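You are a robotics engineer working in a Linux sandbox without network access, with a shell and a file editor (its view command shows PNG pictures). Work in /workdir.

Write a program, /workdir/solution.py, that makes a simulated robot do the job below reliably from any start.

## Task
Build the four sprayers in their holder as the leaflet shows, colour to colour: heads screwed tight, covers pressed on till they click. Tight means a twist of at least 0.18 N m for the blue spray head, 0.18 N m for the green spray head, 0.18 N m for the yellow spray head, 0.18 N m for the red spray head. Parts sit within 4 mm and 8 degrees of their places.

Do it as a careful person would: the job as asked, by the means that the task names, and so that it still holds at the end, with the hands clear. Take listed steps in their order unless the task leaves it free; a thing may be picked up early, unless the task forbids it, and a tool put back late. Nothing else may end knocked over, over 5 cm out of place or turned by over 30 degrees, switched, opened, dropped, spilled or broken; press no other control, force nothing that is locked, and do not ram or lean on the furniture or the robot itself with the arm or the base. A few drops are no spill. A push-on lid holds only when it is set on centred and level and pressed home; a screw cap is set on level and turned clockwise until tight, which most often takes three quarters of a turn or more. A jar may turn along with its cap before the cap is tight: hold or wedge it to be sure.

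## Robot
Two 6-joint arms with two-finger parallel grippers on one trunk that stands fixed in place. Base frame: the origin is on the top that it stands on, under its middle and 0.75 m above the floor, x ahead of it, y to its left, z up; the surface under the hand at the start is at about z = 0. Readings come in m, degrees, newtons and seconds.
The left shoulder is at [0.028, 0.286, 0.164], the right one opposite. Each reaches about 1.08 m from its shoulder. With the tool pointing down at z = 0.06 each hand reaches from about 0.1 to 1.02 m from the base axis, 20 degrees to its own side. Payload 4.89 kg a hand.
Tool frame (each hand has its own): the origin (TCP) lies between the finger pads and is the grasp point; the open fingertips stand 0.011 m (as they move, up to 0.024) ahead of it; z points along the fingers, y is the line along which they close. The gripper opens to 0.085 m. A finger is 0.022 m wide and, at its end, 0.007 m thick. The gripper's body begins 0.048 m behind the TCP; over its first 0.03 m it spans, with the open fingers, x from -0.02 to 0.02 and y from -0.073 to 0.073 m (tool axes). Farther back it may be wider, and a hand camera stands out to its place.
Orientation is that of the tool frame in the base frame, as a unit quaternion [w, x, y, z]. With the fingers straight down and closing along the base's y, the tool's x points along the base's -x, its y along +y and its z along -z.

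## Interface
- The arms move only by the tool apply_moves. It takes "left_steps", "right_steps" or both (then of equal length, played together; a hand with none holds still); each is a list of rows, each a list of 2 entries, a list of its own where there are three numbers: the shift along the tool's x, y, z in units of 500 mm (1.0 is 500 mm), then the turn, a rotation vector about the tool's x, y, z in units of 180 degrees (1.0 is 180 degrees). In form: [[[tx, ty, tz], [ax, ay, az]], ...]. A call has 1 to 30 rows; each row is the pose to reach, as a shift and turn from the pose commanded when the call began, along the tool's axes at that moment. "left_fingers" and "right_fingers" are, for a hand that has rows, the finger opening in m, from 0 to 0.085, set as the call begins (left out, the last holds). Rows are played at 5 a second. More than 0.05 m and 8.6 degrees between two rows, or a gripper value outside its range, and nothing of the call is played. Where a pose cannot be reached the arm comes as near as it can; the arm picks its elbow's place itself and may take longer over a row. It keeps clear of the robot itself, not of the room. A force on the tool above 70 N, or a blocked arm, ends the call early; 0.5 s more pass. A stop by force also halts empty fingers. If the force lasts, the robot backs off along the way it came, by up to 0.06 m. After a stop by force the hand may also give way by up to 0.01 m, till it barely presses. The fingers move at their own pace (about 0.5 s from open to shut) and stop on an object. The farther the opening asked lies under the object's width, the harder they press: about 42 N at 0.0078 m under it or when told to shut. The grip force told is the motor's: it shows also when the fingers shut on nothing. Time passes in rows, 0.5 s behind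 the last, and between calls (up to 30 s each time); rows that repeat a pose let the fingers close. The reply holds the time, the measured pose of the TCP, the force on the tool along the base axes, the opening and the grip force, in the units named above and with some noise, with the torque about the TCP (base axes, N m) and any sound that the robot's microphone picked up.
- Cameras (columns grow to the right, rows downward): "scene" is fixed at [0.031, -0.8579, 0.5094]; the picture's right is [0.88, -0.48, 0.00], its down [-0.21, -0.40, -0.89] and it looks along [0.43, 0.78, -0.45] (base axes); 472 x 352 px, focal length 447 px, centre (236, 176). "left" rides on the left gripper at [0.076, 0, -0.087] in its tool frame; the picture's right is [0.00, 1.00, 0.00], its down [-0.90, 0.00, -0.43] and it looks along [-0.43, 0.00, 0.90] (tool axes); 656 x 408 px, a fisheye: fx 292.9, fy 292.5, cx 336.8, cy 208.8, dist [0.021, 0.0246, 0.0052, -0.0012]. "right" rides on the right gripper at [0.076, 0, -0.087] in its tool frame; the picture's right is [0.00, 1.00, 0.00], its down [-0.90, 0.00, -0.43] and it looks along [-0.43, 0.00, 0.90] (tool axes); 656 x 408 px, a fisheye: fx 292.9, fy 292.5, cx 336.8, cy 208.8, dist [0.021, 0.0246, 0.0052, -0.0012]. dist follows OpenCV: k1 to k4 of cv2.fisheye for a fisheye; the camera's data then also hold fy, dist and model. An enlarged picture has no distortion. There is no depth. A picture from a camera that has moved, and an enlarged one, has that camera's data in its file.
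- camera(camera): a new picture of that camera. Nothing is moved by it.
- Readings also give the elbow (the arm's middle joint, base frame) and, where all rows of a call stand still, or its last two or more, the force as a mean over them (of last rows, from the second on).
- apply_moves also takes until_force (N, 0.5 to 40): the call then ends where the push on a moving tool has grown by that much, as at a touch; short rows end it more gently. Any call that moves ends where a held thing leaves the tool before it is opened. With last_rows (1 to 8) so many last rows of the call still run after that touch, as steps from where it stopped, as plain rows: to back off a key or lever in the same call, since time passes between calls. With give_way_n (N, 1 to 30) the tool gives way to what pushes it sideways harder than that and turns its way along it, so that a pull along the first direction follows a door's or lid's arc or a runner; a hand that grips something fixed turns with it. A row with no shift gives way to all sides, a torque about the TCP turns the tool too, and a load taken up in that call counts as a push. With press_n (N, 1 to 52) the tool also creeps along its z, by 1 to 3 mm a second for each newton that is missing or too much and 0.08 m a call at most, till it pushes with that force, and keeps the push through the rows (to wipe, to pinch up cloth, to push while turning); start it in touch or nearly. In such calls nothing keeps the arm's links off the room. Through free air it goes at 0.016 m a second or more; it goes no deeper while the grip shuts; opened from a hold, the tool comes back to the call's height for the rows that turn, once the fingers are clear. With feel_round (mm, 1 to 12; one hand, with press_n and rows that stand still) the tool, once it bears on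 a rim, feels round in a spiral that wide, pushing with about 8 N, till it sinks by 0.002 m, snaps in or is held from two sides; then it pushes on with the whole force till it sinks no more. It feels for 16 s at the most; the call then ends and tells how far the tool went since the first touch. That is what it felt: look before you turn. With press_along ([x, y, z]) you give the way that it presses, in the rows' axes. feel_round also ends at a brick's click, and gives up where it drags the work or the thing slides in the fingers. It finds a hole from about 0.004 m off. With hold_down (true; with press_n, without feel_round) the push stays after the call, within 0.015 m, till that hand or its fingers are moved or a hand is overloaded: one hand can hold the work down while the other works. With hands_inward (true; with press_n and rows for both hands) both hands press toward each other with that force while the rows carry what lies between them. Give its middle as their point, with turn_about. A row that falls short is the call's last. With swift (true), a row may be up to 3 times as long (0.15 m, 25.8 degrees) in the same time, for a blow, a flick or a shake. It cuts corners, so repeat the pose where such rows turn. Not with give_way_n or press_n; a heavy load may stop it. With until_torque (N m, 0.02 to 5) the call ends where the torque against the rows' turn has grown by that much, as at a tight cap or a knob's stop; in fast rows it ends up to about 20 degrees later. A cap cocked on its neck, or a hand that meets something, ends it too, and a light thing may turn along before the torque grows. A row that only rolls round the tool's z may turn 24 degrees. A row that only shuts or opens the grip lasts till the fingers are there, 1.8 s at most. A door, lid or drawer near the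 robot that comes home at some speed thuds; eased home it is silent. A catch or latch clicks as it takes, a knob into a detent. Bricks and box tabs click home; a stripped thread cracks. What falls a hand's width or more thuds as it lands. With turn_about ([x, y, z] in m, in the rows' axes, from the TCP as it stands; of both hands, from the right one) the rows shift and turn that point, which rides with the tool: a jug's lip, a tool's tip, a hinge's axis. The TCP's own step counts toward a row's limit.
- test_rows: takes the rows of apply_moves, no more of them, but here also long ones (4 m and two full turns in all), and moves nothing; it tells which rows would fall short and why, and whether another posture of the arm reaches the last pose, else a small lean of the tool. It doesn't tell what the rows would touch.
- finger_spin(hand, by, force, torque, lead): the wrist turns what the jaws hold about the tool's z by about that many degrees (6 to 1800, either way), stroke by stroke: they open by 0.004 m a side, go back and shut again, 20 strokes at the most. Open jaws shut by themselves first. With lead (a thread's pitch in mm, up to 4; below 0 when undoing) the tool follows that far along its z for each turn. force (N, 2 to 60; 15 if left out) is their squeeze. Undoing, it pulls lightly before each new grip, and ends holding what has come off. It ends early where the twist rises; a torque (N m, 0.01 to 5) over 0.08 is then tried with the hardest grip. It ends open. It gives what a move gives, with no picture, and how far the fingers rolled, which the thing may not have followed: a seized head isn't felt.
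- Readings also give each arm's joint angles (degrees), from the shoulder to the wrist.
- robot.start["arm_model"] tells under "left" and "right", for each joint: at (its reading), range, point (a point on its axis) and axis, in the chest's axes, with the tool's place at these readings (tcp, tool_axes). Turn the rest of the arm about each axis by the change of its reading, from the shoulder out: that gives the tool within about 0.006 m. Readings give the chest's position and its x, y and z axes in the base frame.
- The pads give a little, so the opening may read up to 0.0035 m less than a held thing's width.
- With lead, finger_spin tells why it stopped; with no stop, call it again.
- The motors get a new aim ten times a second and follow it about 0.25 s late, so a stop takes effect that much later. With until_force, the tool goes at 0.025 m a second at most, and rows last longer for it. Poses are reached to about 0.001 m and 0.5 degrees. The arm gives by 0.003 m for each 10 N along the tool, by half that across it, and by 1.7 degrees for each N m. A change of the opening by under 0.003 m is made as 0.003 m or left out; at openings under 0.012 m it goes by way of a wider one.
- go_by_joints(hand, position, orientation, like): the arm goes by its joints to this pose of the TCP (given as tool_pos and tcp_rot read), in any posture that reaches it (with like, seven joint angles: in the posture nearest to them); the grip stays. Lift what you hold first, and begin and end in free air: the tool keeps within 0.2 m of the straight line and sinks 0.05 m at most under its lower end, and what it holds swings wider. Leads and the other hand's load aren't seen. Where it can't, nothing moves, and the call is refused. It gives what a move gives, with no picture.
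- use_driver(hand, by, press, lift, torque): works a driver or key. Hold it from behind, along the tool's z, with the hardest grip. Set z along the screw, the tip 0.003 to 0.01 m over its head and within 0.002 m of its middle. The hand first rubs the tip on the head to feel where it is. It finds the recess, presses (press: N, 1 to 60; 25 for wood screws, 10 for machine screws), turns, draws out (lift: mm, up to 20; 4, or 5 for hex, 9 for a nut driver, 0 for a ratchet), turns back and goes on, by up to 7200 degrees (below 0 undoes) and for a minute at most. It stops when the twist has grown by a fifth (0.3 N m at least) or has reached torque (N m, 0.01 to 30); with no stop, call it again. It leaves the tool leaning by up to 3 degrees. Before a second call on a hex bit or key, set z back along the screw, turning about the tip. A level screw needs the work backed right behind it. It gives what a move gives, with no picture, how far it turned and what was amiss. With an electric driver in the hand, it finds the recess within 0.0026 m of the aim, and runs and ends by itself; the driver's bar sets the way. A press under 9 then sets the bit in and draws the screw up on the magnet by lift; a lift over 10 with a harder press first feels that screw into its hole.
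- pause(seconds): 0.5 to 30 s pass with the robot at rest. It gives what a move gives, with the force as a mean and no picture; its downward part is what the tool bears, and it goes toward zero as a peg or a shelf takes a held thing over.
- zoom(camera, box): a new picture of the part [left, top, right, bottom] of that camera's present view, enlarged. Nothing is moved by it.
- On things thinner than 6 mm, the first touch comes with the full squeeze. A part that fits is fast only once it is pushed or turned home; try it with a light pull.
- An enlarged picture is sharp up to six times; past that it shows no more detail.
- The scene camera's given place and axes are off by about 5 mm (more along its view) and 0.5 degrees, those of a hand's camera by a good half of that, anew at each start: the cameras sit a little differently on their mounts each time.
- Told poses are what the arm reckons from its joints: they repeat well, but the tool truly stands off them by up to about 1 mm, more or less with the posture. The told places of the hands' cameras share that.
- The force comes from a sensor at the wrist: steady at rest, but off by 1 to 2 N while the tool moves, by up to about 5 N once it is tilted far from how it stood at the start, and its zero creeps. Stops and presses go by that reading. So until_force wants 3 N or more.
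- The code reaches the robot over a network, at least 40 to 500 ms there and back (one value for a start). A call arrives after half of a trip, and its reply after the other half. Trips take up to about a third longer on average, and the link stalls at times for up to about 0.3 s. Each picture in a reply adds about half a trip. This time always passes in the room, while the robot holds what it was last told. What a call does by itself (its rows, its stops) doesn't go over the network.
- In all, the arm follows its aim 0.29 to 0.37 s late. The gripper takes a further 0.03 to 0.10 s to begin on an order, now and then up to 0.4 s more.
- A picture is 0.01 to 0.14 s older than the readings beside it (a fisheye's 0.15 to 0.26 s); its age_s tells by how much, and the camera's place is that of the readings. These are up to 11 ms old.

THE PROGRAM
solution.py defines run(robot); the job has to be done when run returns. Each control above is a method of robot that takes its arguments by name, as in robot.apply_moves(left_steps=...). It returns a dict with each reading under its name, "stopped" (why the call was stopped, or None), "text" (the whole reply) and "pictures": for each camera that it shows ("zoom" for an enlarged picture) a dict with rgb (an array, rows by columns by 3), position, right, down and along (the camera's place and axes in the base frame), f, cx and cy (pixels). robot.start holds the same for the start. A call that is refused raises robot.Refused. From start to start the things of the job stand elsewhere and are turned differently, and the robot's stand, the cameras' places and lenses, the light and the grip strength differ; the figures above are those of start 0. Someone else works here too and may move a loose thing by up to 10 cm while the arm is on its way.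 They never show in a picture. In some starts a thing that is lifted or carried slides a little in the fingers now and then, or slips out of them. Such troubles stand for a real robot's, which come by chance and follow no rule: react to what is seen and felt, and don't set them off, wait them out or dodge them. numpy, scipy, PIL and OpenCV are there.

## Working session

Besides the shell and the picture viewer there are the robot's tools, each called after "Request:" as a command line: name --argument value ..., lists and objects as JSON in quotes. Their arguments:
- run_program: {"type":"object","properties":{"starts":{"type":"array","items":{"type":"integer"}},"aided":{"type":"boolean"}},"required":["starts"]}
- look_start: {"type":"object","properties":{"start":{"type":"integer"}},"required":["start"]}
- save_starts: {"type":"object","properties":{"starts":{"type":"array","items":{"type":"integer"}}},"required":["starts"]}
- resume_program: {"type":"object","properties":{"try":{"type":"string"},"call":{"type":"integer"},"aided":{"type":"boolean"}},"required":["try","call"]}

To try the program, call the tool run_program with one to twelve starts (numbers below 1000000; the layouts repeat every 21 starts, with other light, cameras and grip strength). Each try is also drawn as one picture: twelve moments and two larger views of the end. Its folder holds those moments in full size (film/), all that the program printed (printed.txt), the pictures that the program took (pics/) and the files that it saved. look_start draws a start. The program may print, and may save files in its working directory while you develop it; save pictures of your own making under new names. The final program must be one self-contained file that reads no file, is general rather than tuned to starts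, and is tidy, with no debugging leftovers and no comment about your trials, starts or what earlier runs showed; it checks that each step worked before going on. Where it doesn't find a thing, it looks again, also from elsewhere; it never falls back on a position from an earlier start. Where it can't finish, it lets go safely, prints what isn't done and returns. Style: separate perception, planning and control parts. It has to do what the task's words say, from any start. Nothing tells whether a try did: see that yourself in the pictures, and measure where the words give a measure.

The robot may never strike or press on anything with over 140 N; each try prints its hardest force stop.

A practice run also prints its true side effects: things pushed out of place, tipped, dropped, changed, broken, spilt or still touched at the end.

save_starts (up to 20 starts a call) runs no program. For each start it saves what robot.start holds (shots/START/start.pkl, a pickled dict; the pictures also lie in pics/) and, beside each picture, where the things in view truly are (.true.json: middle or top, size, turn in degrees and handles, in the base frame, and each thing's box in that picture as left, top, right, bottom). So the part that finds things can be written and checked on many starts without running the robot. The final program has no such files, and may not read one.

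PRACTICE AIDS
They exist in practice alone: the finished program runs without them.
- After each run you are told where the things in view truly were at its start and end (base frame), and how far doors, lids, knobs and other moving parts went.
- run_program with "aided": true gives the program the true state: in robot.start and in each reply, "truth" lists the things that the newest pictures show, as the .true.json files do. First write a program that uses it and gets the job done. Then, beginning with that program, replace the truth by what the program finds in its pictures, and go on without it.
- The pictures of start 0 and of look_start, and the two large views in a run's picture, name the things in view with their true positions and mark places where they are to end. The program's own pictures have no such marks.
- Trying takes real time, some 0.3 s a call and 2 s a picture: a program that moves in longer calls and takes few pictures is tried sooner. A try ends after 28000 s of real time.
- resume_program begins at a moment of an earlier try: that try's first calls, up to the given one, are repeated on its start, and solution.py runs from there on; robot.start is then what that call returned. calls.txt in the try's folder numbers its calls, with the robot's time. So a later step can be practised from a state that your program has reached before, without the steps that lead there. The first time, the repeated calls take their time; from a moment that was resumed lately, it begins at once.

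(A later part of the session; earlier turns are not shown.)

```bash
cd /workdir; cat src/f_world.py
```

```text
def paint(canvas, view, shape, pose, tone, corner=(0, 0), scale=1.0):
    """Draws where a shape shows a tone (or any); the canvas begins at a corner of the view and has its own scale."""
    eye = carry(inverse(pose), view.pose[:3, 3])

    def polygon(points):
        return cv2.convexHull((((view.project(carry(pose, points)) - corner + 0.5) * scale - 0.5) * 16).astype(np.float32))

    def fill(outline, value):
        if outline is not None:
            cv2.fillConvexPoly(canvas, np.clip(outline, -1e5, 1e5).astype(np.int32), value, shift=4)

    for solid in sorted(shape.opaque, key=lambda solid: -np.linalg.norm(solid.centre - eye)):
        corners = solid.hull.corners
        fill(polygon(corners), int(tone in (None, solid.tone) or (solid.tone == OWN and tone in COLOURS)))
        if solid.sleeve and abs(eye[2] - solid.centre[2]) > solid.half[2]:
            fill(polygon(corners[(corners[:, 2] > solid.centre[2]) == (eye[2] > solid.centre[2])]), 0)
        if solid.hole is not None:
            upper = solid.hole.corners[:, 2] > solid.centre[2]
            fill(cv2.intersectConvexConvex(polygon(solid.hole.corners[upper]), polygon(solid.hole.corners[~upper]))[1], 0)
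    return canvas


def marked_point(kind):
    """The middle of the solids by which a kind is seen."""
    corners = np.concatenate([solid.hull.corners for solid in kind.shape.solids if solid.tone in kind.tones])
    return (corners.min(0) + corners.max(0)) / 2


def guesses(thing, view, pixel, level, count=3):
    """The rest poses on a level in which a thing best explains the patch at a pixel, each with its score."""
    kind, tone, mark = thing.kind, thing.tones[0], marked_point(thing.kind)
    point = view.on_level(pixel, level + 0.03)
    size = max(np.linalg.norm(solid.hull.corners - mark, axis=1).max() for solid in kind.shape.solids if solid.tone in kind.tones)
    radius = np.linalg.norm(view.project(point + size * unit(np.cross(X, point - view.pose[:3, 3]))) - pixel)
    scale, half, slack = min(1.0, 26 / radius), 50, 22
    corner = pixel - (half + slack) / scale
    warp = np.c_[np.eye(2) * scale, (0.5 - corner) * scale - 0.5]
    seen = membership(tone, view.strength(tone)) * view.open
    seen = cv2.warpAffine(cv2.GaussianBlur(seen, (0, 0), 0.4 / scale), warp, (2 * (half + slack),) * 2)
    reach = int(min(slack, 0.8 * radius * scale))
    seen = seen[slack - reach:len(seen) - slack + reach, slack - reach:len(seen) - slack + reach]
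    scored = []
    for rank, down in enumerate(kind.rests[:1] if kind is TUBE else kind.rests):
        period = (kind.period or 1) if abs(down[2]) > 0.99 else 180 if kind in (BOTTLE, COVER) else 360
        for yaw in np.arange(0, period, 12):
            pose = resting(kind.shape, down, yaw, 0.008 if kind is TUBE else level)
            height = carry(pose, mark)[2]
            placed = shift(*view.on_level(pixel, height) - carry(pose, mark)) @ pose
            inside = paint(np.zeros((2 * half,) * 2, np.uint8), view, kind.shape, placed, tone, corner + slack / scale, scale)
            if inside.sum() < 6:
                continue
            rim = cv2.dilate(inside, disc(3)) - inside
            scores = cv2.matchTemplate(seen, (inside / inside.sum() - rim / rim.sum()).astype(np.float32), cv2.TM_CCORR)
            _, score, _, place = cv2.minMaxLoc(scores)
            moved = view.on_level(pixel + (np.array(place) - reach) / scale, height) - carry(pose, mark)
            scored.append((score - 0.02 * bool(rank), shift(*moved) @ pose))
    best = []
    for score, pose in sorted(scored, key=lambda entry: -entry[0]):
        if len(best) < count and score > 0.3 and all(misfit(kind, pose, other)[1] > 30 for _, other in best):
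            best.append((score, pose))
    return best


def streaks(view):
    """The two ends of each long, thin, pale line in a view."""
    count, labels, stats, middles = cv2.connectedComponentsWithStats(((view.strength(STREAK) > 0.4) & view.open).astype(np.uint8))
    for k in range(1, count):
        if stats[k, 2:4].max() > view.focal[0] / 16:
            offsets = np.argwhere(labels == k)[:, ::-1] - middles[k]
            _, spread, axes = np.linalg.svd(offsets, full_matrices=False)
            if spread[0] > 6 * spread[1]:
                yield middles[k] + np.outer(np.percentile(offsets @ axes[0], (0, 100)), axes[0])


def fallen_tube(view, ends, views):
    """The pose of a tube whose shaft runs down from the first end of a streak, and how well the views show it."""
    length = 2 * TUBE.shape.solids[0].half[2]
    top_heights, low_heights = np.reshape(np.meshgrid(np.arange(5, 130, 2.5), np.arange(2.5, 100, 2.5)), (2, -1, 1)) * MM
    tops, lows = view.on_level(ends[0], top_heights), view.on_level(ends[1], low_heights)
    ups = unit(tops - lows)
    shafts = tops[:, None] - ups[:, None] * np.linspace(0.05, 0.95, 16)[:, None] * length
    scores = np.where(np.abs(shafts[:, [0, -1], 2] - [11.4 * MM, 2.9 * MM]).max(1) < 1.3 * MM, 0.2, 0)   # flat is likeliest
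    middle = view.on_level(ends.mean(0), 0.02)
    showing = [each for each in views if each.shows(each.project(middle))]
    for each in sorted(showing, key=lambda each: np.linalg.norm(each.pose[:3, 3] - middle))[:5]:
        pixels = each.project(shafts)
        scores += ((each.sample(STREAK, pixels) - 0.2) * each.shows(pixels)).mean(1)
    scores[(np.linalg.norm(tops - lows, axis=1) > 1.1 * length) | (shafts[:, -1, 2] < 0)] = -np.inf
    best = scores.argmax()
    across = unit(np.cross(ups[best], Z))
    pose = shift(*tops[best] - length * ups[best])
    pose[:3, :3] = np.c_[np.cross(across, ups[best]), across, ups[best]]
    return pose, scores[best]


def nearest_twin(kind, pose, reference):
    """The pose, out of those in which a kind looks the same, that is nearest to a reference."""
    if kind in (RING, COVER) and pose[:3, 2] @ reference[:3, 2] < 0:
        pose = pose @ shift(z=2 * kind.shape.centre[2]) @ turn(X, 180)
    offset = heading(inverse(pose) @ reference)
    return pose @ turn(Z, offset - (wrapped(offset, kind.period) if kind.period else 0))


def misfit(kind, pose, reference):
    """Distance and angle between two poses of a kind."""
    mark = shift(*marked_point(kind))
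    return separation(nearest_twin(kind, pose, reference) @ mark, reference @ mark)


def share(result):
    return result.agreed.sum() / max(result.expected.sum(), 1)


def support(result):
    """How well the pictures bear a fit out: about one for each view that agrees fully."""
    shares = result.agreed / (result.expected + 12)
    return float(np.maximum(2 * shares - 1, -0.35)[result.expected > 25].sum())


def shown_area(thing, pose, view, others):
    """How many pixels of a view show a thing's tone when it is at a pose."""
    eye, mark = view.pose[:3, 3], carry(pose, marked_point(thing.kind))
    if not view.faces(mark):
        return 0
    canvas = np.zeros(view.open[::2, ::2].shape, np.uint8)
    pixels = 2 * np.argwhere(paint(canvas, view, thing.kind.shape, pose, thing.tones[0], scale=0.5) & view.open[::2, ::2])
    if not len(pixels):
        return 0
    points = eye + view.rays(pixels[::len(pixels) // 30 + 1, ::-1]) * (np.linalg.norm(mark - eye) - 0.01)
    hidden = np.zeros(len(points), bool)
    for other in in_line(thing, pose, view, others):
        hidden |= other.kind.shape.blocks(carry(inverse(other.pose), eye), carry(inverse(other.pose), points))
    framed = view.shows(view.project(carry(pose, thing.kind.shape.corners)), 0).mean() if thing.kind is HEAD else 1
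    return 4 * len(pixels) * ((1 - hidden.mean()) * framed) ** 2


def best_views(thing, pose, views, others, count=5):
    """The views that show most of a thing at a pose."""
    areas = np.array([shown_area(thing, pose, view, others) for view in views])
    return [views[k] for k in np.argsort(-areas)[:count] if areas[k] > 40]


def level_under(point, things):
    """The height of the plate or block that a point is over, or of the table."""
    for thing in things:
        if thing.kind in (HOLDER, RACK, STAND):
            plate = thing.kind.shape.solids[0]
            if np.all(np.abs(carry(inverse(thing.pose), point) - plate.centre)[:2] < plate.half[:2]):
                return 2 * plate.half[2]
    return 0.0


def nozzle_first(pose, views):
    """A head's colour looks nearly the same from both ends; this is the pose that has the white nozzle and trigger right."""
    plate, trigger, nozzle = (HEAD.shape.solids[k] for k in (2, 4, 6))
    poses = pose, pose @ shift(2 * plate.centre[0] * abs(pose[2, 2])) @ turn(Z, 180)
    points = np.concatenate([(solid.centre + solid.hull.corners) / 2 for solid in (trigger, nozzle)])
    whiteness = np.zeros(2)
    for view in views:
        pixels = view.project(np.array([carry(each, points) for each in poses]))
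        whiteness += (view.sample(WHITE, pixels) * view.shows(pixels).all(0)).mean(1)
    return poses[whiteness.argmax()]


def settle(thing, pose, views, others, reaches=(7, 3.5, 1.5)):
    """Fits a thing that lies about: flat on the table or on a plate, unless leaning fits clearly better."""
    kind = thing.kind
    pivot = shift(*carry(pose, marked_point(kind)))
    pose = fit(thing, pose, views, others, pivot, leeway((10, 10, 2), (0.01, 0.01, 15)), reaches[:-1]).pose
    if kind is HEAD:
        pose = fit(thing, nozzle_first(pose, views), views, others, pivot, leeway((10, 10, 2), (0.01, 0.01, 15)), (5,)).pose
    level = level_under(carry(pose, kind.shape.centre), others) if kind.pinches else 0.0
    lowered = shift(z=level - carry(pose, kind.shape.corners)[:, 2].min()) @ pose
    flat = fit(thing, lowered, views, others, pivot, leeway((10, 10, 0.01), (0.01, 0.01, 15)), reaches[-2:])
    if 0.25 < share(flat) < 0.92 and kind.pinches and len(views) > 1:
        leaning = fit(thing, pose, views, others, pivot, leeway((10, 10, 6), (10, 10, 15)), (6, *reaches[-2:]))
        leans = np.linalg.norm(leaning.pose[2, :3] - flat.pose[2, :3]) > np.radians(2.5)
        if leans and share(leaning) > share(flat) + 0.08 and carry(leaning.pose, kind.shape.corners)[:, 2].min() > -3 * MM:
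            return leaning
    return flat


def closeness(thing, pose, view):
    """How exactly a thing's outline at a pose lies on the borders in a view, from 0 to 1."""
    outlines = outlines_of(thing, pose, [view], (), 1.5 * MM)
    return np.concatenate([[0], *(o.found * tukey(o.errors(pose), 0.7 * MM + 1 / o.scale) for o in outlines)]).mean()


def fit_in_hand(part, tool, view):
    """The pose of a held part: where it was taken if the picture bears that out, else where it has slid to."""
    pivot = tool @ shift(z=0.018)
    kept = fit(part, part.pose, [view], (), pivot, leeway((1.5, 0.7, 0.3), (0.01, 0.3, 0.5)), (4, 2, 1.2, 0.8))
    if part.kind is TUBE or kept.expected.sum() < 20:
        return kept.pose
    slid = fit(part, part.pose, [view], (), pivot, leeway((2, 0.7, 4), (0.01, 5, 0.5)), (9, 6, 3, 1.5, 0.8))
    best = slid if closeness(part, slid.pose, view) > closeness(part, kept.pose, view) + 0.1 else kept
    return best.pose if share(best) > 0.35 else None


class World:
    """What is known of the things on the table."""

    def __init__(self, fixtures=()):
        self.fixtures = fixtures
        self.holder, self.rack, self.stand, self.leaflet = map(Thing, (HOLDER, RACK, STAND, LEAFLET))
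        self.parts = [Thing(kind, "" if kind is TUBE else colour) for kind in STEPS for colour in COLOURS]
        self.wall = 0.53    # no part of an arm may go farther to the left
        self.shunned = []   # arms with tool poses at which they have had trouble

    @property
    def known(self):
        return [thing for thing in (self.holder, self.rack, self.stand, self.leaflet, *self.parts) if thing.pose is not None]

    @property
    def loose(self):
        return [part for part in self.parts if part.pose is not None and not part.fitted]

    @property
    def missing(self):
        return [thing for thing in (self.stand, self.rack, *self.parts) if thing.pose is None]

    def fitted(self, kind, colour):
        """The part of a kind that is on the sprayer of a colour, or None."""
        return next((part for part in self.parts if part.kind is kind and part.colour == colour and part.fitted), None)

    def seat(self, kind, colour):
        """The pose in which a part of a kind ends on the sprayer of a colour."""
        if kind is COVER:
            return self.fitted(HEAD, colour).pose @ shift(4.05 * MM, 0, COVER.seat - HEAD.seat)
        return self.holder.pose @ shift((COLOURS.index(colour) - 1.5) * POCKET_PITCH, 0, kind.seat)

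    def find_on_seat(self, part, views):
        """Looks whether a part that went missing over its seat is in it or is caught on it."""
        kind = part.kind
        for colour in COLOURS if kind is TUBE else [part.colour]:
            if self.fitted(kind, colour) or (kind is COVER and not self.fitted(HEAD, colour)):
                continue
            seat = self.seat(kind, colour)
            if np.linalg.norm((seat - part.last_pose)[:2, 3]) > 0.03:
                continue
            finds = []
            for height in kind.bears, kind.entry:
                pose = shift(*seat[:3, 3] + height * Z) @ turn(Z, heading(part.last_pose))
                pivot, showing = shift(*carry(pose, marked_point(kind))), best_views(part, pose, views, self.known)
                finds.append(fit(part, pose, showing, self.known, pivot, leeway((3, 3, 2), (3, 3, 5)), (6, 3, 1.5)))
            best = max(finds, key=support)
            if support(best) > 0.5 and share(best) > 0.6:
                home = not kind.bears and misfit(kind, best.pose, seat)[0] < 4 * MM
                part.pose, part.fitted, part.colour = nearest_twin(kind, seat, best.pose) if home else best.pose, home, colour

    def unexplained(self, view, tone):
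        """Patches of a tone over the table that no known thing accounts for."""
        covered = np.zeros(view.open.shape, np.uint8)
        for thing in self.known:
            drawn = None if thing.kind is LEAFLET or tone == GREY or (thing.kind, tone) == (HOLDER, BLACK) else tone
            if drawn in (None, *thing.tones) and view.faces(thing.centre):
                covered |= paint(np.zeros_like(covered), view, thing.kind.shape, thing.pose, drawn)
        mask = cv2.morphologyEx(view.mask(tone).astype(np.uint8), cv2.MORPH_CLOSE, disc(1)) > cv2.dilate(covered, disc(3))
        found = []
        for pixel, area in patches(mask, core=view.strength(tone) > np.interp(0.85, (0, 1), TONE_RAMPS[tone])):
            point = view.on_level(pixel, 0.14 if tone == BLACK else 0.02)
            sight = point - view.pose[:3, 3]
            size = area * (sight @ view.pose[:3, 2]) ** 3 / np.linalg.norm(sight) / view.focal.prod()
            least, most = {GREY: (4000, 40000), BLACK: (120, 900)}.get(tone, (120, 5000))
            if -0.12 < point[0] < 0.76 and -0.72 < point[1] < self.wall + 0.03 and least < size / MM ** 2 < most:
                found.append((pixel, point, size))
        return found

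    def detect(self, views, wanted):
        """Looks for the wanted things among the unexplained patches and notes where they are."""
        for tone in (GREY, *COLOURS, BLACK) * 2:
            tried, finds = [], []
            while missing := {thing.kind: thing for thing in wanted if thing.pose is None and thing.tones[0] == tone}:
                seeds = [(size / np.linalg.norm(point - view.pose[:3, 3]) ** 2, view, pixel) for view in views
                         for pixel, point, size in self.unexplained(view, tone)
                         if not any(view is old and np.linalg.norm(pixel - place) < 8 for old, place in tried)]
                sure = False
                for _, view, pixel in sorted(seeds, key=lambda seed: -seed[0])[:40 - len(tried)]:
                    tried.append((view, pixel))
                    find = self._explain(missing.values(), view, pixel, views)
                    finds += [find] if find else []
                    if sure := bool(find) and support(find[1]) > 1.2 and share(find[1]) > 0.8:
                        break
                finds = [(kind, result) for kind, result in finds if kind in missing and self._vacant(kind, result.pose)]
                if not finds:
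                    break
                kind, result = finds[-1] if sure else max(finds, key=lambda find: support(find[1]))
                missing[kind].pose = result.pose
        for tube in wanted:
            if tube.kind is TUBE and tube.pose is None:
                tube.pose = self._find_fallen(tube, views)

    def _find_fallen(self, tube, views):
        """The pose of a tube that lies or leans somewhere, from its shaft and its gasket, or None."""
        finds = [fallen_tube(view, way, views) for view in views for ends in streaks(view) for way in (ends, ends[::-1])]
        for pose, score in sorted(finds, key=lambda find: -find[1])[:12]:
            if score > 0.75 and self._vacant(TUBE, pose):
                result = fit(tube, pose, best_views(tube, pose, views, self.known), self.known, pose @ shift(*marked_point(TUBE)),
                             leeway((0.3, 1, 8), (0.3, 0.3, 0.01)), (8, 4, 2))
                if share(result) > 0.4 and result.agreed.sum() > 25:
                    return result.pose
        return None

    def _explain(self, things, seed_view, pixel, views):
        """The kind and fit that best explain a patch, or None."""
        levels = {0.0, level_under(seed_view.on_level(pixel, 0.05), [self.holder])}
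        ranked = sorted(((score, thing, pose) for thing in things for level in levels if thing.kind.pinches or not level
                         for score, pose in guesses(thing, seed_view, pixel, level)), key=lambda entry: -entry[0])
        finds = []
        for score, thing, pose in ranked[:5]:
            if score > ranked[0][0] - 0.2:
                result = settle(thing, pose, best_views(thing, pose, views, self.known), self.known)
                if support(result) > 0.6 and share(result) > 0.6 and (result.agreed > 15).sum() >= 2:
                    finds.append((thing.kind, result))
                    if share(result) > 0.93:
                        break
        return max(finds, key=lambda find: share(find[1]), default=None)

    def _vacant(self, kind, pose):
        mark = carry(pose, marked_point(kind))
        return all(np.linalg.norm(carry(thing.pose, marked_point(thing.kind)) - mark) > 0.018
                   for thing in self.parts if thing.pose is not None)

    def refit(self, thing, views, spread=None, reaches=(5, 2.5, 1.2)):
        """Fits a known thing anew. True: it is there; False: it is not; None: the views do not tell."""
        if spread is None:
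            leaning = 3 * (min(angle_between(thing.pose[:3, :3] @ down, -Z) for down in thing.kind.rests[:3]) > 0.5)
            spread = leeway((4, 4, 0.01), (0.01 + leaning, 0.01 + leaning, 5))
        pivot = shift(*carry(thing.pose, marked_point(thing.kind)))
        result = fit(thing, thing.pose, views, self.known, pivot, spread, reaches)
        if result.expected.sum() < 40:
            return None
        if share(result) < 0.5:
            return False
        thing.pose = result.pose
        return True

    def review(self, views, near, radius):
        """Checks the loose parts near a point, and forgets where those are that have gone."""
        for part in sorted(self.loose, key=lambda part: np.linalg.norm(part.centre - near)):
            if np.linalg.norm((part.centre - near)[:2]) < radius:
                showing = best_views(part, part.pose, views, self.known, 3)
                if showing and self.refit(part, showing) is False:
                    part.forget()

    def find_leaflet(self, views):
        """Finds the leaflet behind the holder by its print."""
        def on_sheet(lines):
            points = np.concatenate([np.linspace((0, -a, z), (0, -b, z), (b - a) // 16) for a, b, z in lines])
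            return carry(LEAFLET_LEAN, points * MM)

        ink, paper = on_sheet(LEAFLET_INK), on_sheet(LEAFLET_PAPER)
        best = shift(*self.holder.pose[:3, 3] + 0.18 * X)
        for step, count in ((0.008, 15), (0.002, 3)):
            steps = np.arange(-count, count + 1) * step
            poses = np.array([best @ shift(x, y) @ turn(Z, yaw) for yaw in np.arange(-5, 6) * step * 250
                              for x in steps[np.abs(steps) < 0.06] for y in steps])
            totals, counts = np.zeros((2, 2, len(poses)))
            for view in views:
                if view.shows(view.project(carry(best, paper))).mean() > 0.4:
                    for k, points in enumerate((ink, paper)):
                        pixels = view.project(points @ np.swapaxes(poses[:, :3, :3], 1, 2) + poses[:, None, :3, 3])
                        shown = view.shows(pixels)
                        totals[k] += (view.sample(PRINT, pixels) * shown).sum(1)
                        counts[k] += shown.sum(1)
            contrast = np.subtract(*totals / (counts + 10))
            best = poses[contrast.argmax()]
        self.leaflet.pose = best if contrast.max() > 0.2 else None

    def find_wall(self, views):
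        """Finds the left edge of the table, along which the wall runs."""
        across = self.holder.pose[1, 3] + np.arange(0.42, 0.9, 0.003)
        grid = np.stack(np.meshgrid(np.linspace(0.15, 0.6, 24), across, 0), -1)[:, :, 0]
        grey, counts = np.zeros((2, len(across)))
        for view in views:
            pixels = view.project(grid)
            shown = view.shows(pixels)
            grey += (membership(GREY, view.sample(GREY, pixels)) * shown).sum(1)
            counts += shown.sum(1)
        beyond = (grey > 0.5 * counts) | (counts < 10)
        self.wall = max(self.wall, across[np.argmax(beyond) if beyond.any() else -1] + 0.012)
```

```bash
cd /workdir; cat src/d_vision.py src/e_fit.py
```

```text
# ======================================================================
# Perception
# ======================================================================

TABLE_TINT = np.array([0.10, 0.02, -0.12])
TONE_RAMPS = {"red": (0.20, 0.40), "green": (0.04, 0.20), "blue": (0.12, 0.30), "yellow": (0.30, 0.60),
              BLACK: (0.45, 0.9), GREY: (0.25, 0.55)}


def log_colour(rgb):
    return np.log(np.asarray(rgb, np.float32) + 12)


def disc(radius):
    return cv2.getStructuringElement(cv2.MORPH_ELLIPSE, (2 * int(radius) + 1,) * 2)


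class Lens:
    """What is learnt about one hand camera: its true place on the mount and how it shows the table."""

    def __init__(self):
        self.correction = np.eye(4)
        self.table = None


class View:
    """One picture with its camera."""

    def __init__(self, picture, lens, robot_spheres):
        self.lens = lens
        self.rgb = np.asarray(picture["rgb"], np.uint8)
        self.focal = np.array([picture["f"], picture.get("fy", picture["f"])])
        self.middle = np.array([picture["cx"], picture["cy"]])
        self.distortion = picture["dist"] if picture.get("model") == "fisheye" else None
        self.told = shift(*picture["position"])
        self.told[:3, :3] = Rotation.from_matrix(np.array([picture[k] for k in ("right", "down", "along")]).T).as_matrix()
        self.maps = {}
        self.open = self._uncovered(robot_spheres)

    def _uncovered(self, spheres):
        """The pixels that no part of the robot covers."""
        sight = spheres[:, :3] - self.pose[:3, 3]
        ahead = sight @ self.pose[:3, 2] > spheres[:, 3] + 0.01
        spheres, sight = spheres[ahead], unit(sight[ahead])
        one = unit(np.cross(sight, self.pose[:3, 0]))
        angles = np.linspace(0, 2 * np.pi, 12, endpoint=False)[:, None, None]
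        rims = spheres[:, :3] + (1.2 * spheres[:, 3:] + 1.2 * MM) * (np.cos(angles) * one + np.sin(angles) * np.cross(sight, one))
        mask = np.ones(self.rgb.shape[:2], np.uint8)
        for rim in np.swapaxes(self.project(rims), 0, 1):
            cv2.fillConvexPoly(mask, np.clip(rim, -5000, 5000).astype(np.int32), 0)
        return mask.astype(bool)

    @property
    def pose(self):
        return self.told @ self.lens.correction

    def project(self, points):
        """Pixels at which points of the base frame show."""
        local = carry(inverse(self.pose), points)
        across, depth = local[..., :2], local[..., 2:]
        if self.distortion is None:
            return self.middle + self.focal * across / np.maximum(depth, 1e-4)
        radius = np.maximum(np.linalg.norm(across, axis=-1, keepdims=True), 1e-9)
        theta = np.arctan2(radius, depth)
        bent = theta * np.polyval([*self.distortion[::-1], 1], theta ** 2)
        return self.middle + self.focal * across * bent / radius

    def rays(self, pixels):
        """Directions in the base frame along which pixels look."""
        across = (np.asarray(pixels, float) - self.middle) / self.focal
        depth = np.ones_like(across[..., :1])
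        if self.distortion is not None:
            bent = theta = np.maximum(np.linalg.norm(across, axis=-1, keepdims=True), 1e-9)
            for _ in range(6):
                theta = bent / np.polyval([*self.distortion[::-1], 1], theta ** 2)
            across, depth = across * np.sin(theta) / bent, np.cos(theta)
        return unit(np.concatenate([across, depth], -1)) @ self.pose[:3, :3].T

    def on_level(self, pixels, height):
        """Points at the given height that pixels show."""
        rays, origin = self.rays(pixels), self.pose[:3, 3]
        return origin + rays * (height - origin[2]) / np.minimum(rays[..., 2:], -1e-3)

    def faces(self, point):
        return (point - self.pose[:3, 3]) @ self.pose[:3, 2] > 0.05

    def shows(self, pixels, margin=3):
        size = np.array(self.rgb.shape[1::-1])
        column, row = np.moveaxis(np.clip(pixels, 0, size - 1).astype(int), -1, 0)
        return np.all((pixels >= margin) & (pixels < size - 1 - margin), axis=-1) & self.open[row, column]

    def strength(self, tone):
        """How strongly each pixel has a tone, judged against the table's colour."""
        if tone not in self.maps:
            relative = log_colour(cv2.GaussianBlur(self.rgb, (0, 0), 0.6)) - self.lens.table
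            r, g, b = np.moveaxis(relative + TABLE_TINT, -1, 0)
            if tone == "red":
                value = r - g - 0.4 * np.maximum(g - b, 0)
            elif tone == "green":
                value = g - np.maximum(r, b)
            elif tone == "blue":
                value = b - np.maximum(r, g)
            elif tone == "yellow":
                value = np.minimum(r, g) - b - 1.5 * np.maximum(np.abs(r - g - 0.15) - 0.17, 0)
            elif tone == BLACK:
                value = -relative.max(-1)
            elif tone == WHITE:
                value = np.clip(np.min([1.3 + (b - r) / 0.16, 2.5 - (b - r) / 0.15, 2 - np.abs(2 * g - r - b) / 0.2, 1.8 + 2 * g], 0), 0, 1)
            elif tone == STREAK:
                paler, brighter = (cv2.morphologyEx(cv2.GaussianBlur(each, (0, 0), 1), cv2.MORPH_TOPHAT, disc(self.focal[0] / 55))
                                   for each in (b - r, g))
                value = np.minimum(np.maximum(paler / 0.12, brighter / 0.7), 1) * self.strength(WHITE)
            elif tone == PRINT:
                value = cv2.GaussianBlur(cv2.morphologyEx(g, cv2.MORPH_BLACKHAT, np.ones((31, 31))), (0, 0), 2.5)
            else:
                value = np.minimum(b - r + 0.22, 0.3) * 2 - relative[..., 1] * 0.3
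            self.maps[tone] = value.astype(np.float32)
        return self.maps[tone]

    def sample(self, tone, pixels):
        pixels = pixels.astype(np.float32)
        return cv2.remap(self.strength(tone), pixels[..., 0], pixels[..., 1], cv2.INTER_LINEAR,
                         borderMode=cv2.BORDER_REPLICATE)

    def mask(self, tone):
        return (membership(tone, self.strength(tone)) > 0.5) & self.open


def patches(mask, least=12, core=None):
    """The middle and the area of each connected patch of a mask that has some pixels in the core."""
    count, labels, stats, middles = cv2.connectedComponentsWithStats(mask.astype(np.uint8))
    areas = stats[:, cv2.CC_STAT_AREA]
    cores = areas if core is None else np.bincount(labels[core], minlength=count)
    return [(middles[k], areas[k]) for k in range(1, count) if areas[k] >= least and cores[k] >= 0.2 * areas[k]]


def membership(tone, strength, lenience=0.0):
    """How surely a strength means a tone, from 0 to 1. With lenience a paler one counts for something too."""
    low, high = TONE_RAMPS[tone]
    low -= lenience * (high - low)
    return np.clip((strength - low) / (high - low), 0, 1)


class Outline:
    """The borders of a tone that a shape at a pose should show in a view.

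    A glossy face that is seen at a flat angle mirrors the table instead of showing its colour, so its
    border may lie anywhere across it: that is the border's slack.
    """

    def __init__(self, view, shape, pose, tone, others=(), most=220):
        self.view, self.tone = view, tone
        eye = carry(inverse(pose), view.pose[:3, 3])
        sight = unit(shape.points - eye)
        one, other = (-np.einsum("ij,ij->i", normal, sight) for normal in (shape.one, shape.other))
        index = np.flatnonzero((one > 0) != (other > 0))
        index = index[view.shows(view.project(carry(pose, shape.points[index])), 5)]
        if len(index) > most:
            run = np.cumsum(shape.lengths[index])
            index = index[np.unique(np.searchsorted(run, np.linspace(0, run[-1], most + 2)[1:-1]))]
        points, own = shape.points[index], shape.owners[index]
        distance = np.linalg.norm(points - eye, axis=1)
        side = unit(np.cross(shape.tangents[index], sight[index]))
        wanted = np.isin(shape.tones, (tone, OWN) if tone in COLOURS else (tone,))
        (depth_a, solid_a), (depth_b, solid_b) = (shape.cast(eye, unit(points + k * MM * side - eye)) for k in (-0.5, 0.5))
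        keep = (wanted[solid_a] != wanted[solid_b]) & ((solid_a == own) | (solid_b == own))
        keep &= np.minimum(depth_a, depth_b) > distance - 6 * MM
        side *= np.where(wanted[solid_a], 1, -1)[:, None]
        inside = points - side * (2.5 * distance / view.focal[0])[:, None]
        keep[keep] = wanted[shape.cast(eye, unit(inside[keep] - eye))[1]]
        for thing in others:
            relative = inverse(thing.pose) @ pose
            for offset in (-MM, MM):
                keep[keep] = ~thing.kind.shape.blocks(carry(relative, eye), carry(relative, (points + offset * side)[keep]))
        index = index[keep]
        self.points, self.tangents, self.outward = points[keep], shape.tangents[index], side[keep]
        shown = np.maximum(one, other)[index]
        width = np.linalg.norm(np.where((one > 0)[:, None], shape.one, shape.other)[index], axis=1)
        self.slack = shown * (shape.glossy[own[keep]] & (shown > MM) & (shown < 0.6 * width))

    def match(self, pose, reach):
        """Looks across each border, up to reach, for the step in the picture. Sets found, target and normal."""
        view = self.view
        pixels = view.project(carry(pose, self.points))
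        along = unit(view.project(carry(pose, self.points + 0.1 * MM * self.tangents)) - pixels)
        outward = view.project(carry(pose, self.points + 0.1 * MM * self.outward)) - pixels
        self.normal = along[:, ::-1] * [1, -1]
        rate = np.einsum("ij,ij->i", self.normal, outward) / (0.1 * MM)
        self.normal *= np.where(rate < 0, -1, 1)[:, None]
        self.scale = np.maximum(np.abs(rate), 1.0)
        self.found, self.target = np.zeros(len(pixels), bool), pixels
        if not len(pixels):
            return self
        span = int(np.clip((reach + self.slack.max() / 2) * np.median(self.scale), 3, 90))
        pixels = pixels - self.normal * (self.slack * self.scale / 2)[:, None]
        offsets = np.arange(-span - 4, span + 5)
        line = pixels[:, None] + offsets[:, None] * self.normal[:, None]
        profile = sum(view.sample(self.tone, line + k * along[:, None]) for k in (-1, 0, 1)) / 3
        member = membership(self.tone, profile, lenience=0.6 * (self.tone in COLOURS))
        count = 2 * span + 1
        step = sum(member[:, 4 - k:4 - k + count] - member[:, 4 + k:4 + k + count] for k in (1, 2, 3)) / 3
        best = (step * (1 - 0.5 * np.abs(offsets[4:-4]) / span)).argmax(1)
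        rows = np.arange(len(best))
        window = profile[rows[:, None], best[:, None] + np.arange(9)]
        inner, outer = window[:, :3].max(1, keepdims=True), window[:, 7:].mean(1, keepdims=True)
        inner = np.minimum(inner, outer + 0.9)
        share = np.clip((window - outer) / np.maximum(inner - outer, 1e-3), 0, 1)
        share[:, :2] = 1
        place = offsets[best] + np.clip(2 * share - 0.5, 0, 1).sum(1) - 0.5
        self.target = pixels + place[:, None] * self.normal
        self.found = (step[rows, best] > 0.3) & view.shows(self.target)
        return self

    def errors(self, pose):
        """How far each matched step lies outside its border (or inside its slack), in m."""
        pixels = self.view.project(carry(pose, self.points))
        errors = np.einsum("ij,ij->i", self.normal, self.target - pixels) / self.scale
        return errors - np.clip(errors, -self.slack, 0)

    def slopes(self, pose):
        """How the borders move outward with a step of the pose (see nudged)."""
        pixels = self.view.project(carry(pose, self.points))
        moved = self.view.project(carry(pose, self.points + 1e-5 * np.eye(3)[:, None])) - pixels
        linear = np.einsum("kij,ij->ik", moved, self.normal) / (1e-5 * self.scale[:, None])
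        return np.c_[linear, np.cross(self.points, linear)]


def tukey(errors, width):
    return np.clip(1 - (errors / width) ** 2, 0, 1) ** 2


def in_line(thing, pose, view, others):
    """The other things that may stand between a view's camera and a thing at a pose."""
    shape, eye = thing.kind.shape, view.pose[:3, 3]
    sight = unit(carry(pose, shape.centre) - eye)
    return [other for other in others if other is not thing and other.pose is not None
            and np.linalg.norm(np.cross(other.centre - eye, sight)) < other.kind.shape.radius + shape.radius]


def outlines_of(thing, pose, views, others, reach):
    """The thing's outlines at a pose, matched to the pictures."""
    outlines = [Outline(view, thing.kind.shape, pose, tone, in_line(thing, pose, view, others)).match(pose, reach)
                for view in views for tone in thing.tones]
    return [outline for outline in outlines if len(outline.points)]


def evidence(outline, pose, reach):
    """Slopes and errors of an outline's matches, scaled by how far they can be trusted."""
    errors = outline.errors(pose)
    noise = 0.15 * MM + 0.5 / outline.scale
    weights = (outline.found & (errors != 0)) * tukey(errors, reach + 2 * noise) * min(1, 40 / len(errors))
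    trust = np.sqrt(weights) / noise
    return outline.slopes(pose) * trust[:, None], errors * trust


def agreement(outline, pose):
    """How many points of an outline the picture bears out."""
    return int((outline.found & (np.abs(outline.errors(pose)) < 0.7 * MM + 1 / outline.scale)).sum())


def leeway(shifts, turns):
    """How far a fit may be expected to move a pose: shifts in mm and turns in degrees."""
    return np.r_[np.multiply(shifts, MM), np.radians(turns)]


ON_SEAT = leeway((2, 2, 0.01), (0.01, 0.01, 3))   # of a part that is fitted

Fit = namedtuple("Fit", "pose agreed expected")


def fit(thing, pose, views, others, pivot, spread, reaches):
    """Fits a thing's outline to the pictures by moving it, within the spread, in the axes of the pivot."""
    first, moved, outlines = pose, np.zeros(6), []
    for reach in np.multiply(reaches, MM):
        outlines = outlines_of(thing, pose, views, others, reach)
        for narrowing in (1.5, 0.8, 0.5) if outlines else ():
            slopes, errors = map(np.concatenate, zip(*(evidence(o, pose, narrowing * reach) for o in outlines)))
            slopes = slopes @ adjoint(inverse(pose) @ nudged(pivot, moved))
            moved += np.linalg.solve(slopes.T @ slopes + np.diag(spread ** -2), slopes.T @ errors - moved / spread ** 2)
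            pose = nudged(pivot, moved) @ inverse(pivot) @ first
    agreed, expected = np.zeros((2, len(views)), int)
    for outline in outlines:
        agreed[views.index(outline.view)] += agreement(outline, pose)
        expected[views.index(outline.view)] += len(outline.points)
    return Fit(pose, agreed, expected)


def table_colour(views):
    """The usual colour of the middle of the table in some views of one camera."""
    grid = np.stack(np.meshgrid(np.linspace(0.1, 0.42, 30), np.linspace(-0.4, 0.4, 60), 0), -1).reshape(-1, 3)
    samples = []
    for view in views:
        pixels = view.project(grid)
        column, row = pixels[view.shows(pixels)].astype(int).T
        samples.append(log_colour(view.rgb[row, column]))
    samples = np.concatenate(samples)
    return np.median(samples[samples[:, 1] > np.percentile(samples[:, 1], 40)], axis=0)


def spot_holder(views):
    """A rough pose of the holder from patches that lie as its colour strips do, or None."""
    guesses = []
    for view in views:
        marks = [(k, view.on_level(middle, 0.039)) for k, colour in enumerate(COLOURS)
                 for middle, _ in patches(view.mask(colour), 100)]
        for (i, a), (j, b) in itertools.combinations(marks, 2):
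            if i < j and abs(np.linalg.norm(b - a) - (j - i) * POCKET_PITCH) < 6 * MM:
                pose = shift(*a) @ turn(Z, np.degrees(np.arctan2(*(b - a)[1::-1])))
                guesses.append(pose @ shift(*-HOLDER.shape.solids[2 + i].centre))
    ends = np.array([carry(pose, [0.2 * X, -0.2 * X]) for pose in guesses])
    votes = [(np.linalg.norm(ends - pair, axis=2).max(1) < 0.015).sum() for pair in ends]
    return guesses[np.argmax(votes)] if max(votes, default=0) >= 5 else None


def calibrate(lens, views, holder, others=()):
    """Finds how a camera truly sits on its hand, together with the holder's pose, from the colour strips."""
    spread = np.r_[leeway((4, 4, 4), (0.6, 0.6, 0.6)), leeway((50, 50, 0.01), (0.001, 0.001, 10))]
    for reach in np.array([9, 6, 3, 1.5, 1.5]) * MM:
        outlines = outlines_of(holder, holder.pose, views, others, reach)
        for narrowing in (1.5, 0.8, 0.5):
            rows, errors = [], []
            for outline in outlines:
                slopes, error = evidence(outline, holder.pose, narrowing * reach)
                rows.append(np.c_[-slopes @ adjoint(inverse(holder.pose) @ outline.view.pose), slopes])
                errors.append(error)
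            rows, errors = np.concatenate(rows), np.concatenate(errors)
            moved = np.r_[lens.correction[:3, 3], np.radians(rotation_vector(lens.correction)), np.zeros(6)]
            step = np.linalg.solve(rows.T @ rows + np.diag(spread ** -2), rows.T @ errors - moved / spread ** 2)
            lens.correction, holder.pose = nudged(lens.correction, step[:6]), nudged(holder.pose, step[6:])
    return sum(agreement(outline, holder.pose) for outline in outlines) / sum(len(outline.points) for outline in outlines)
```

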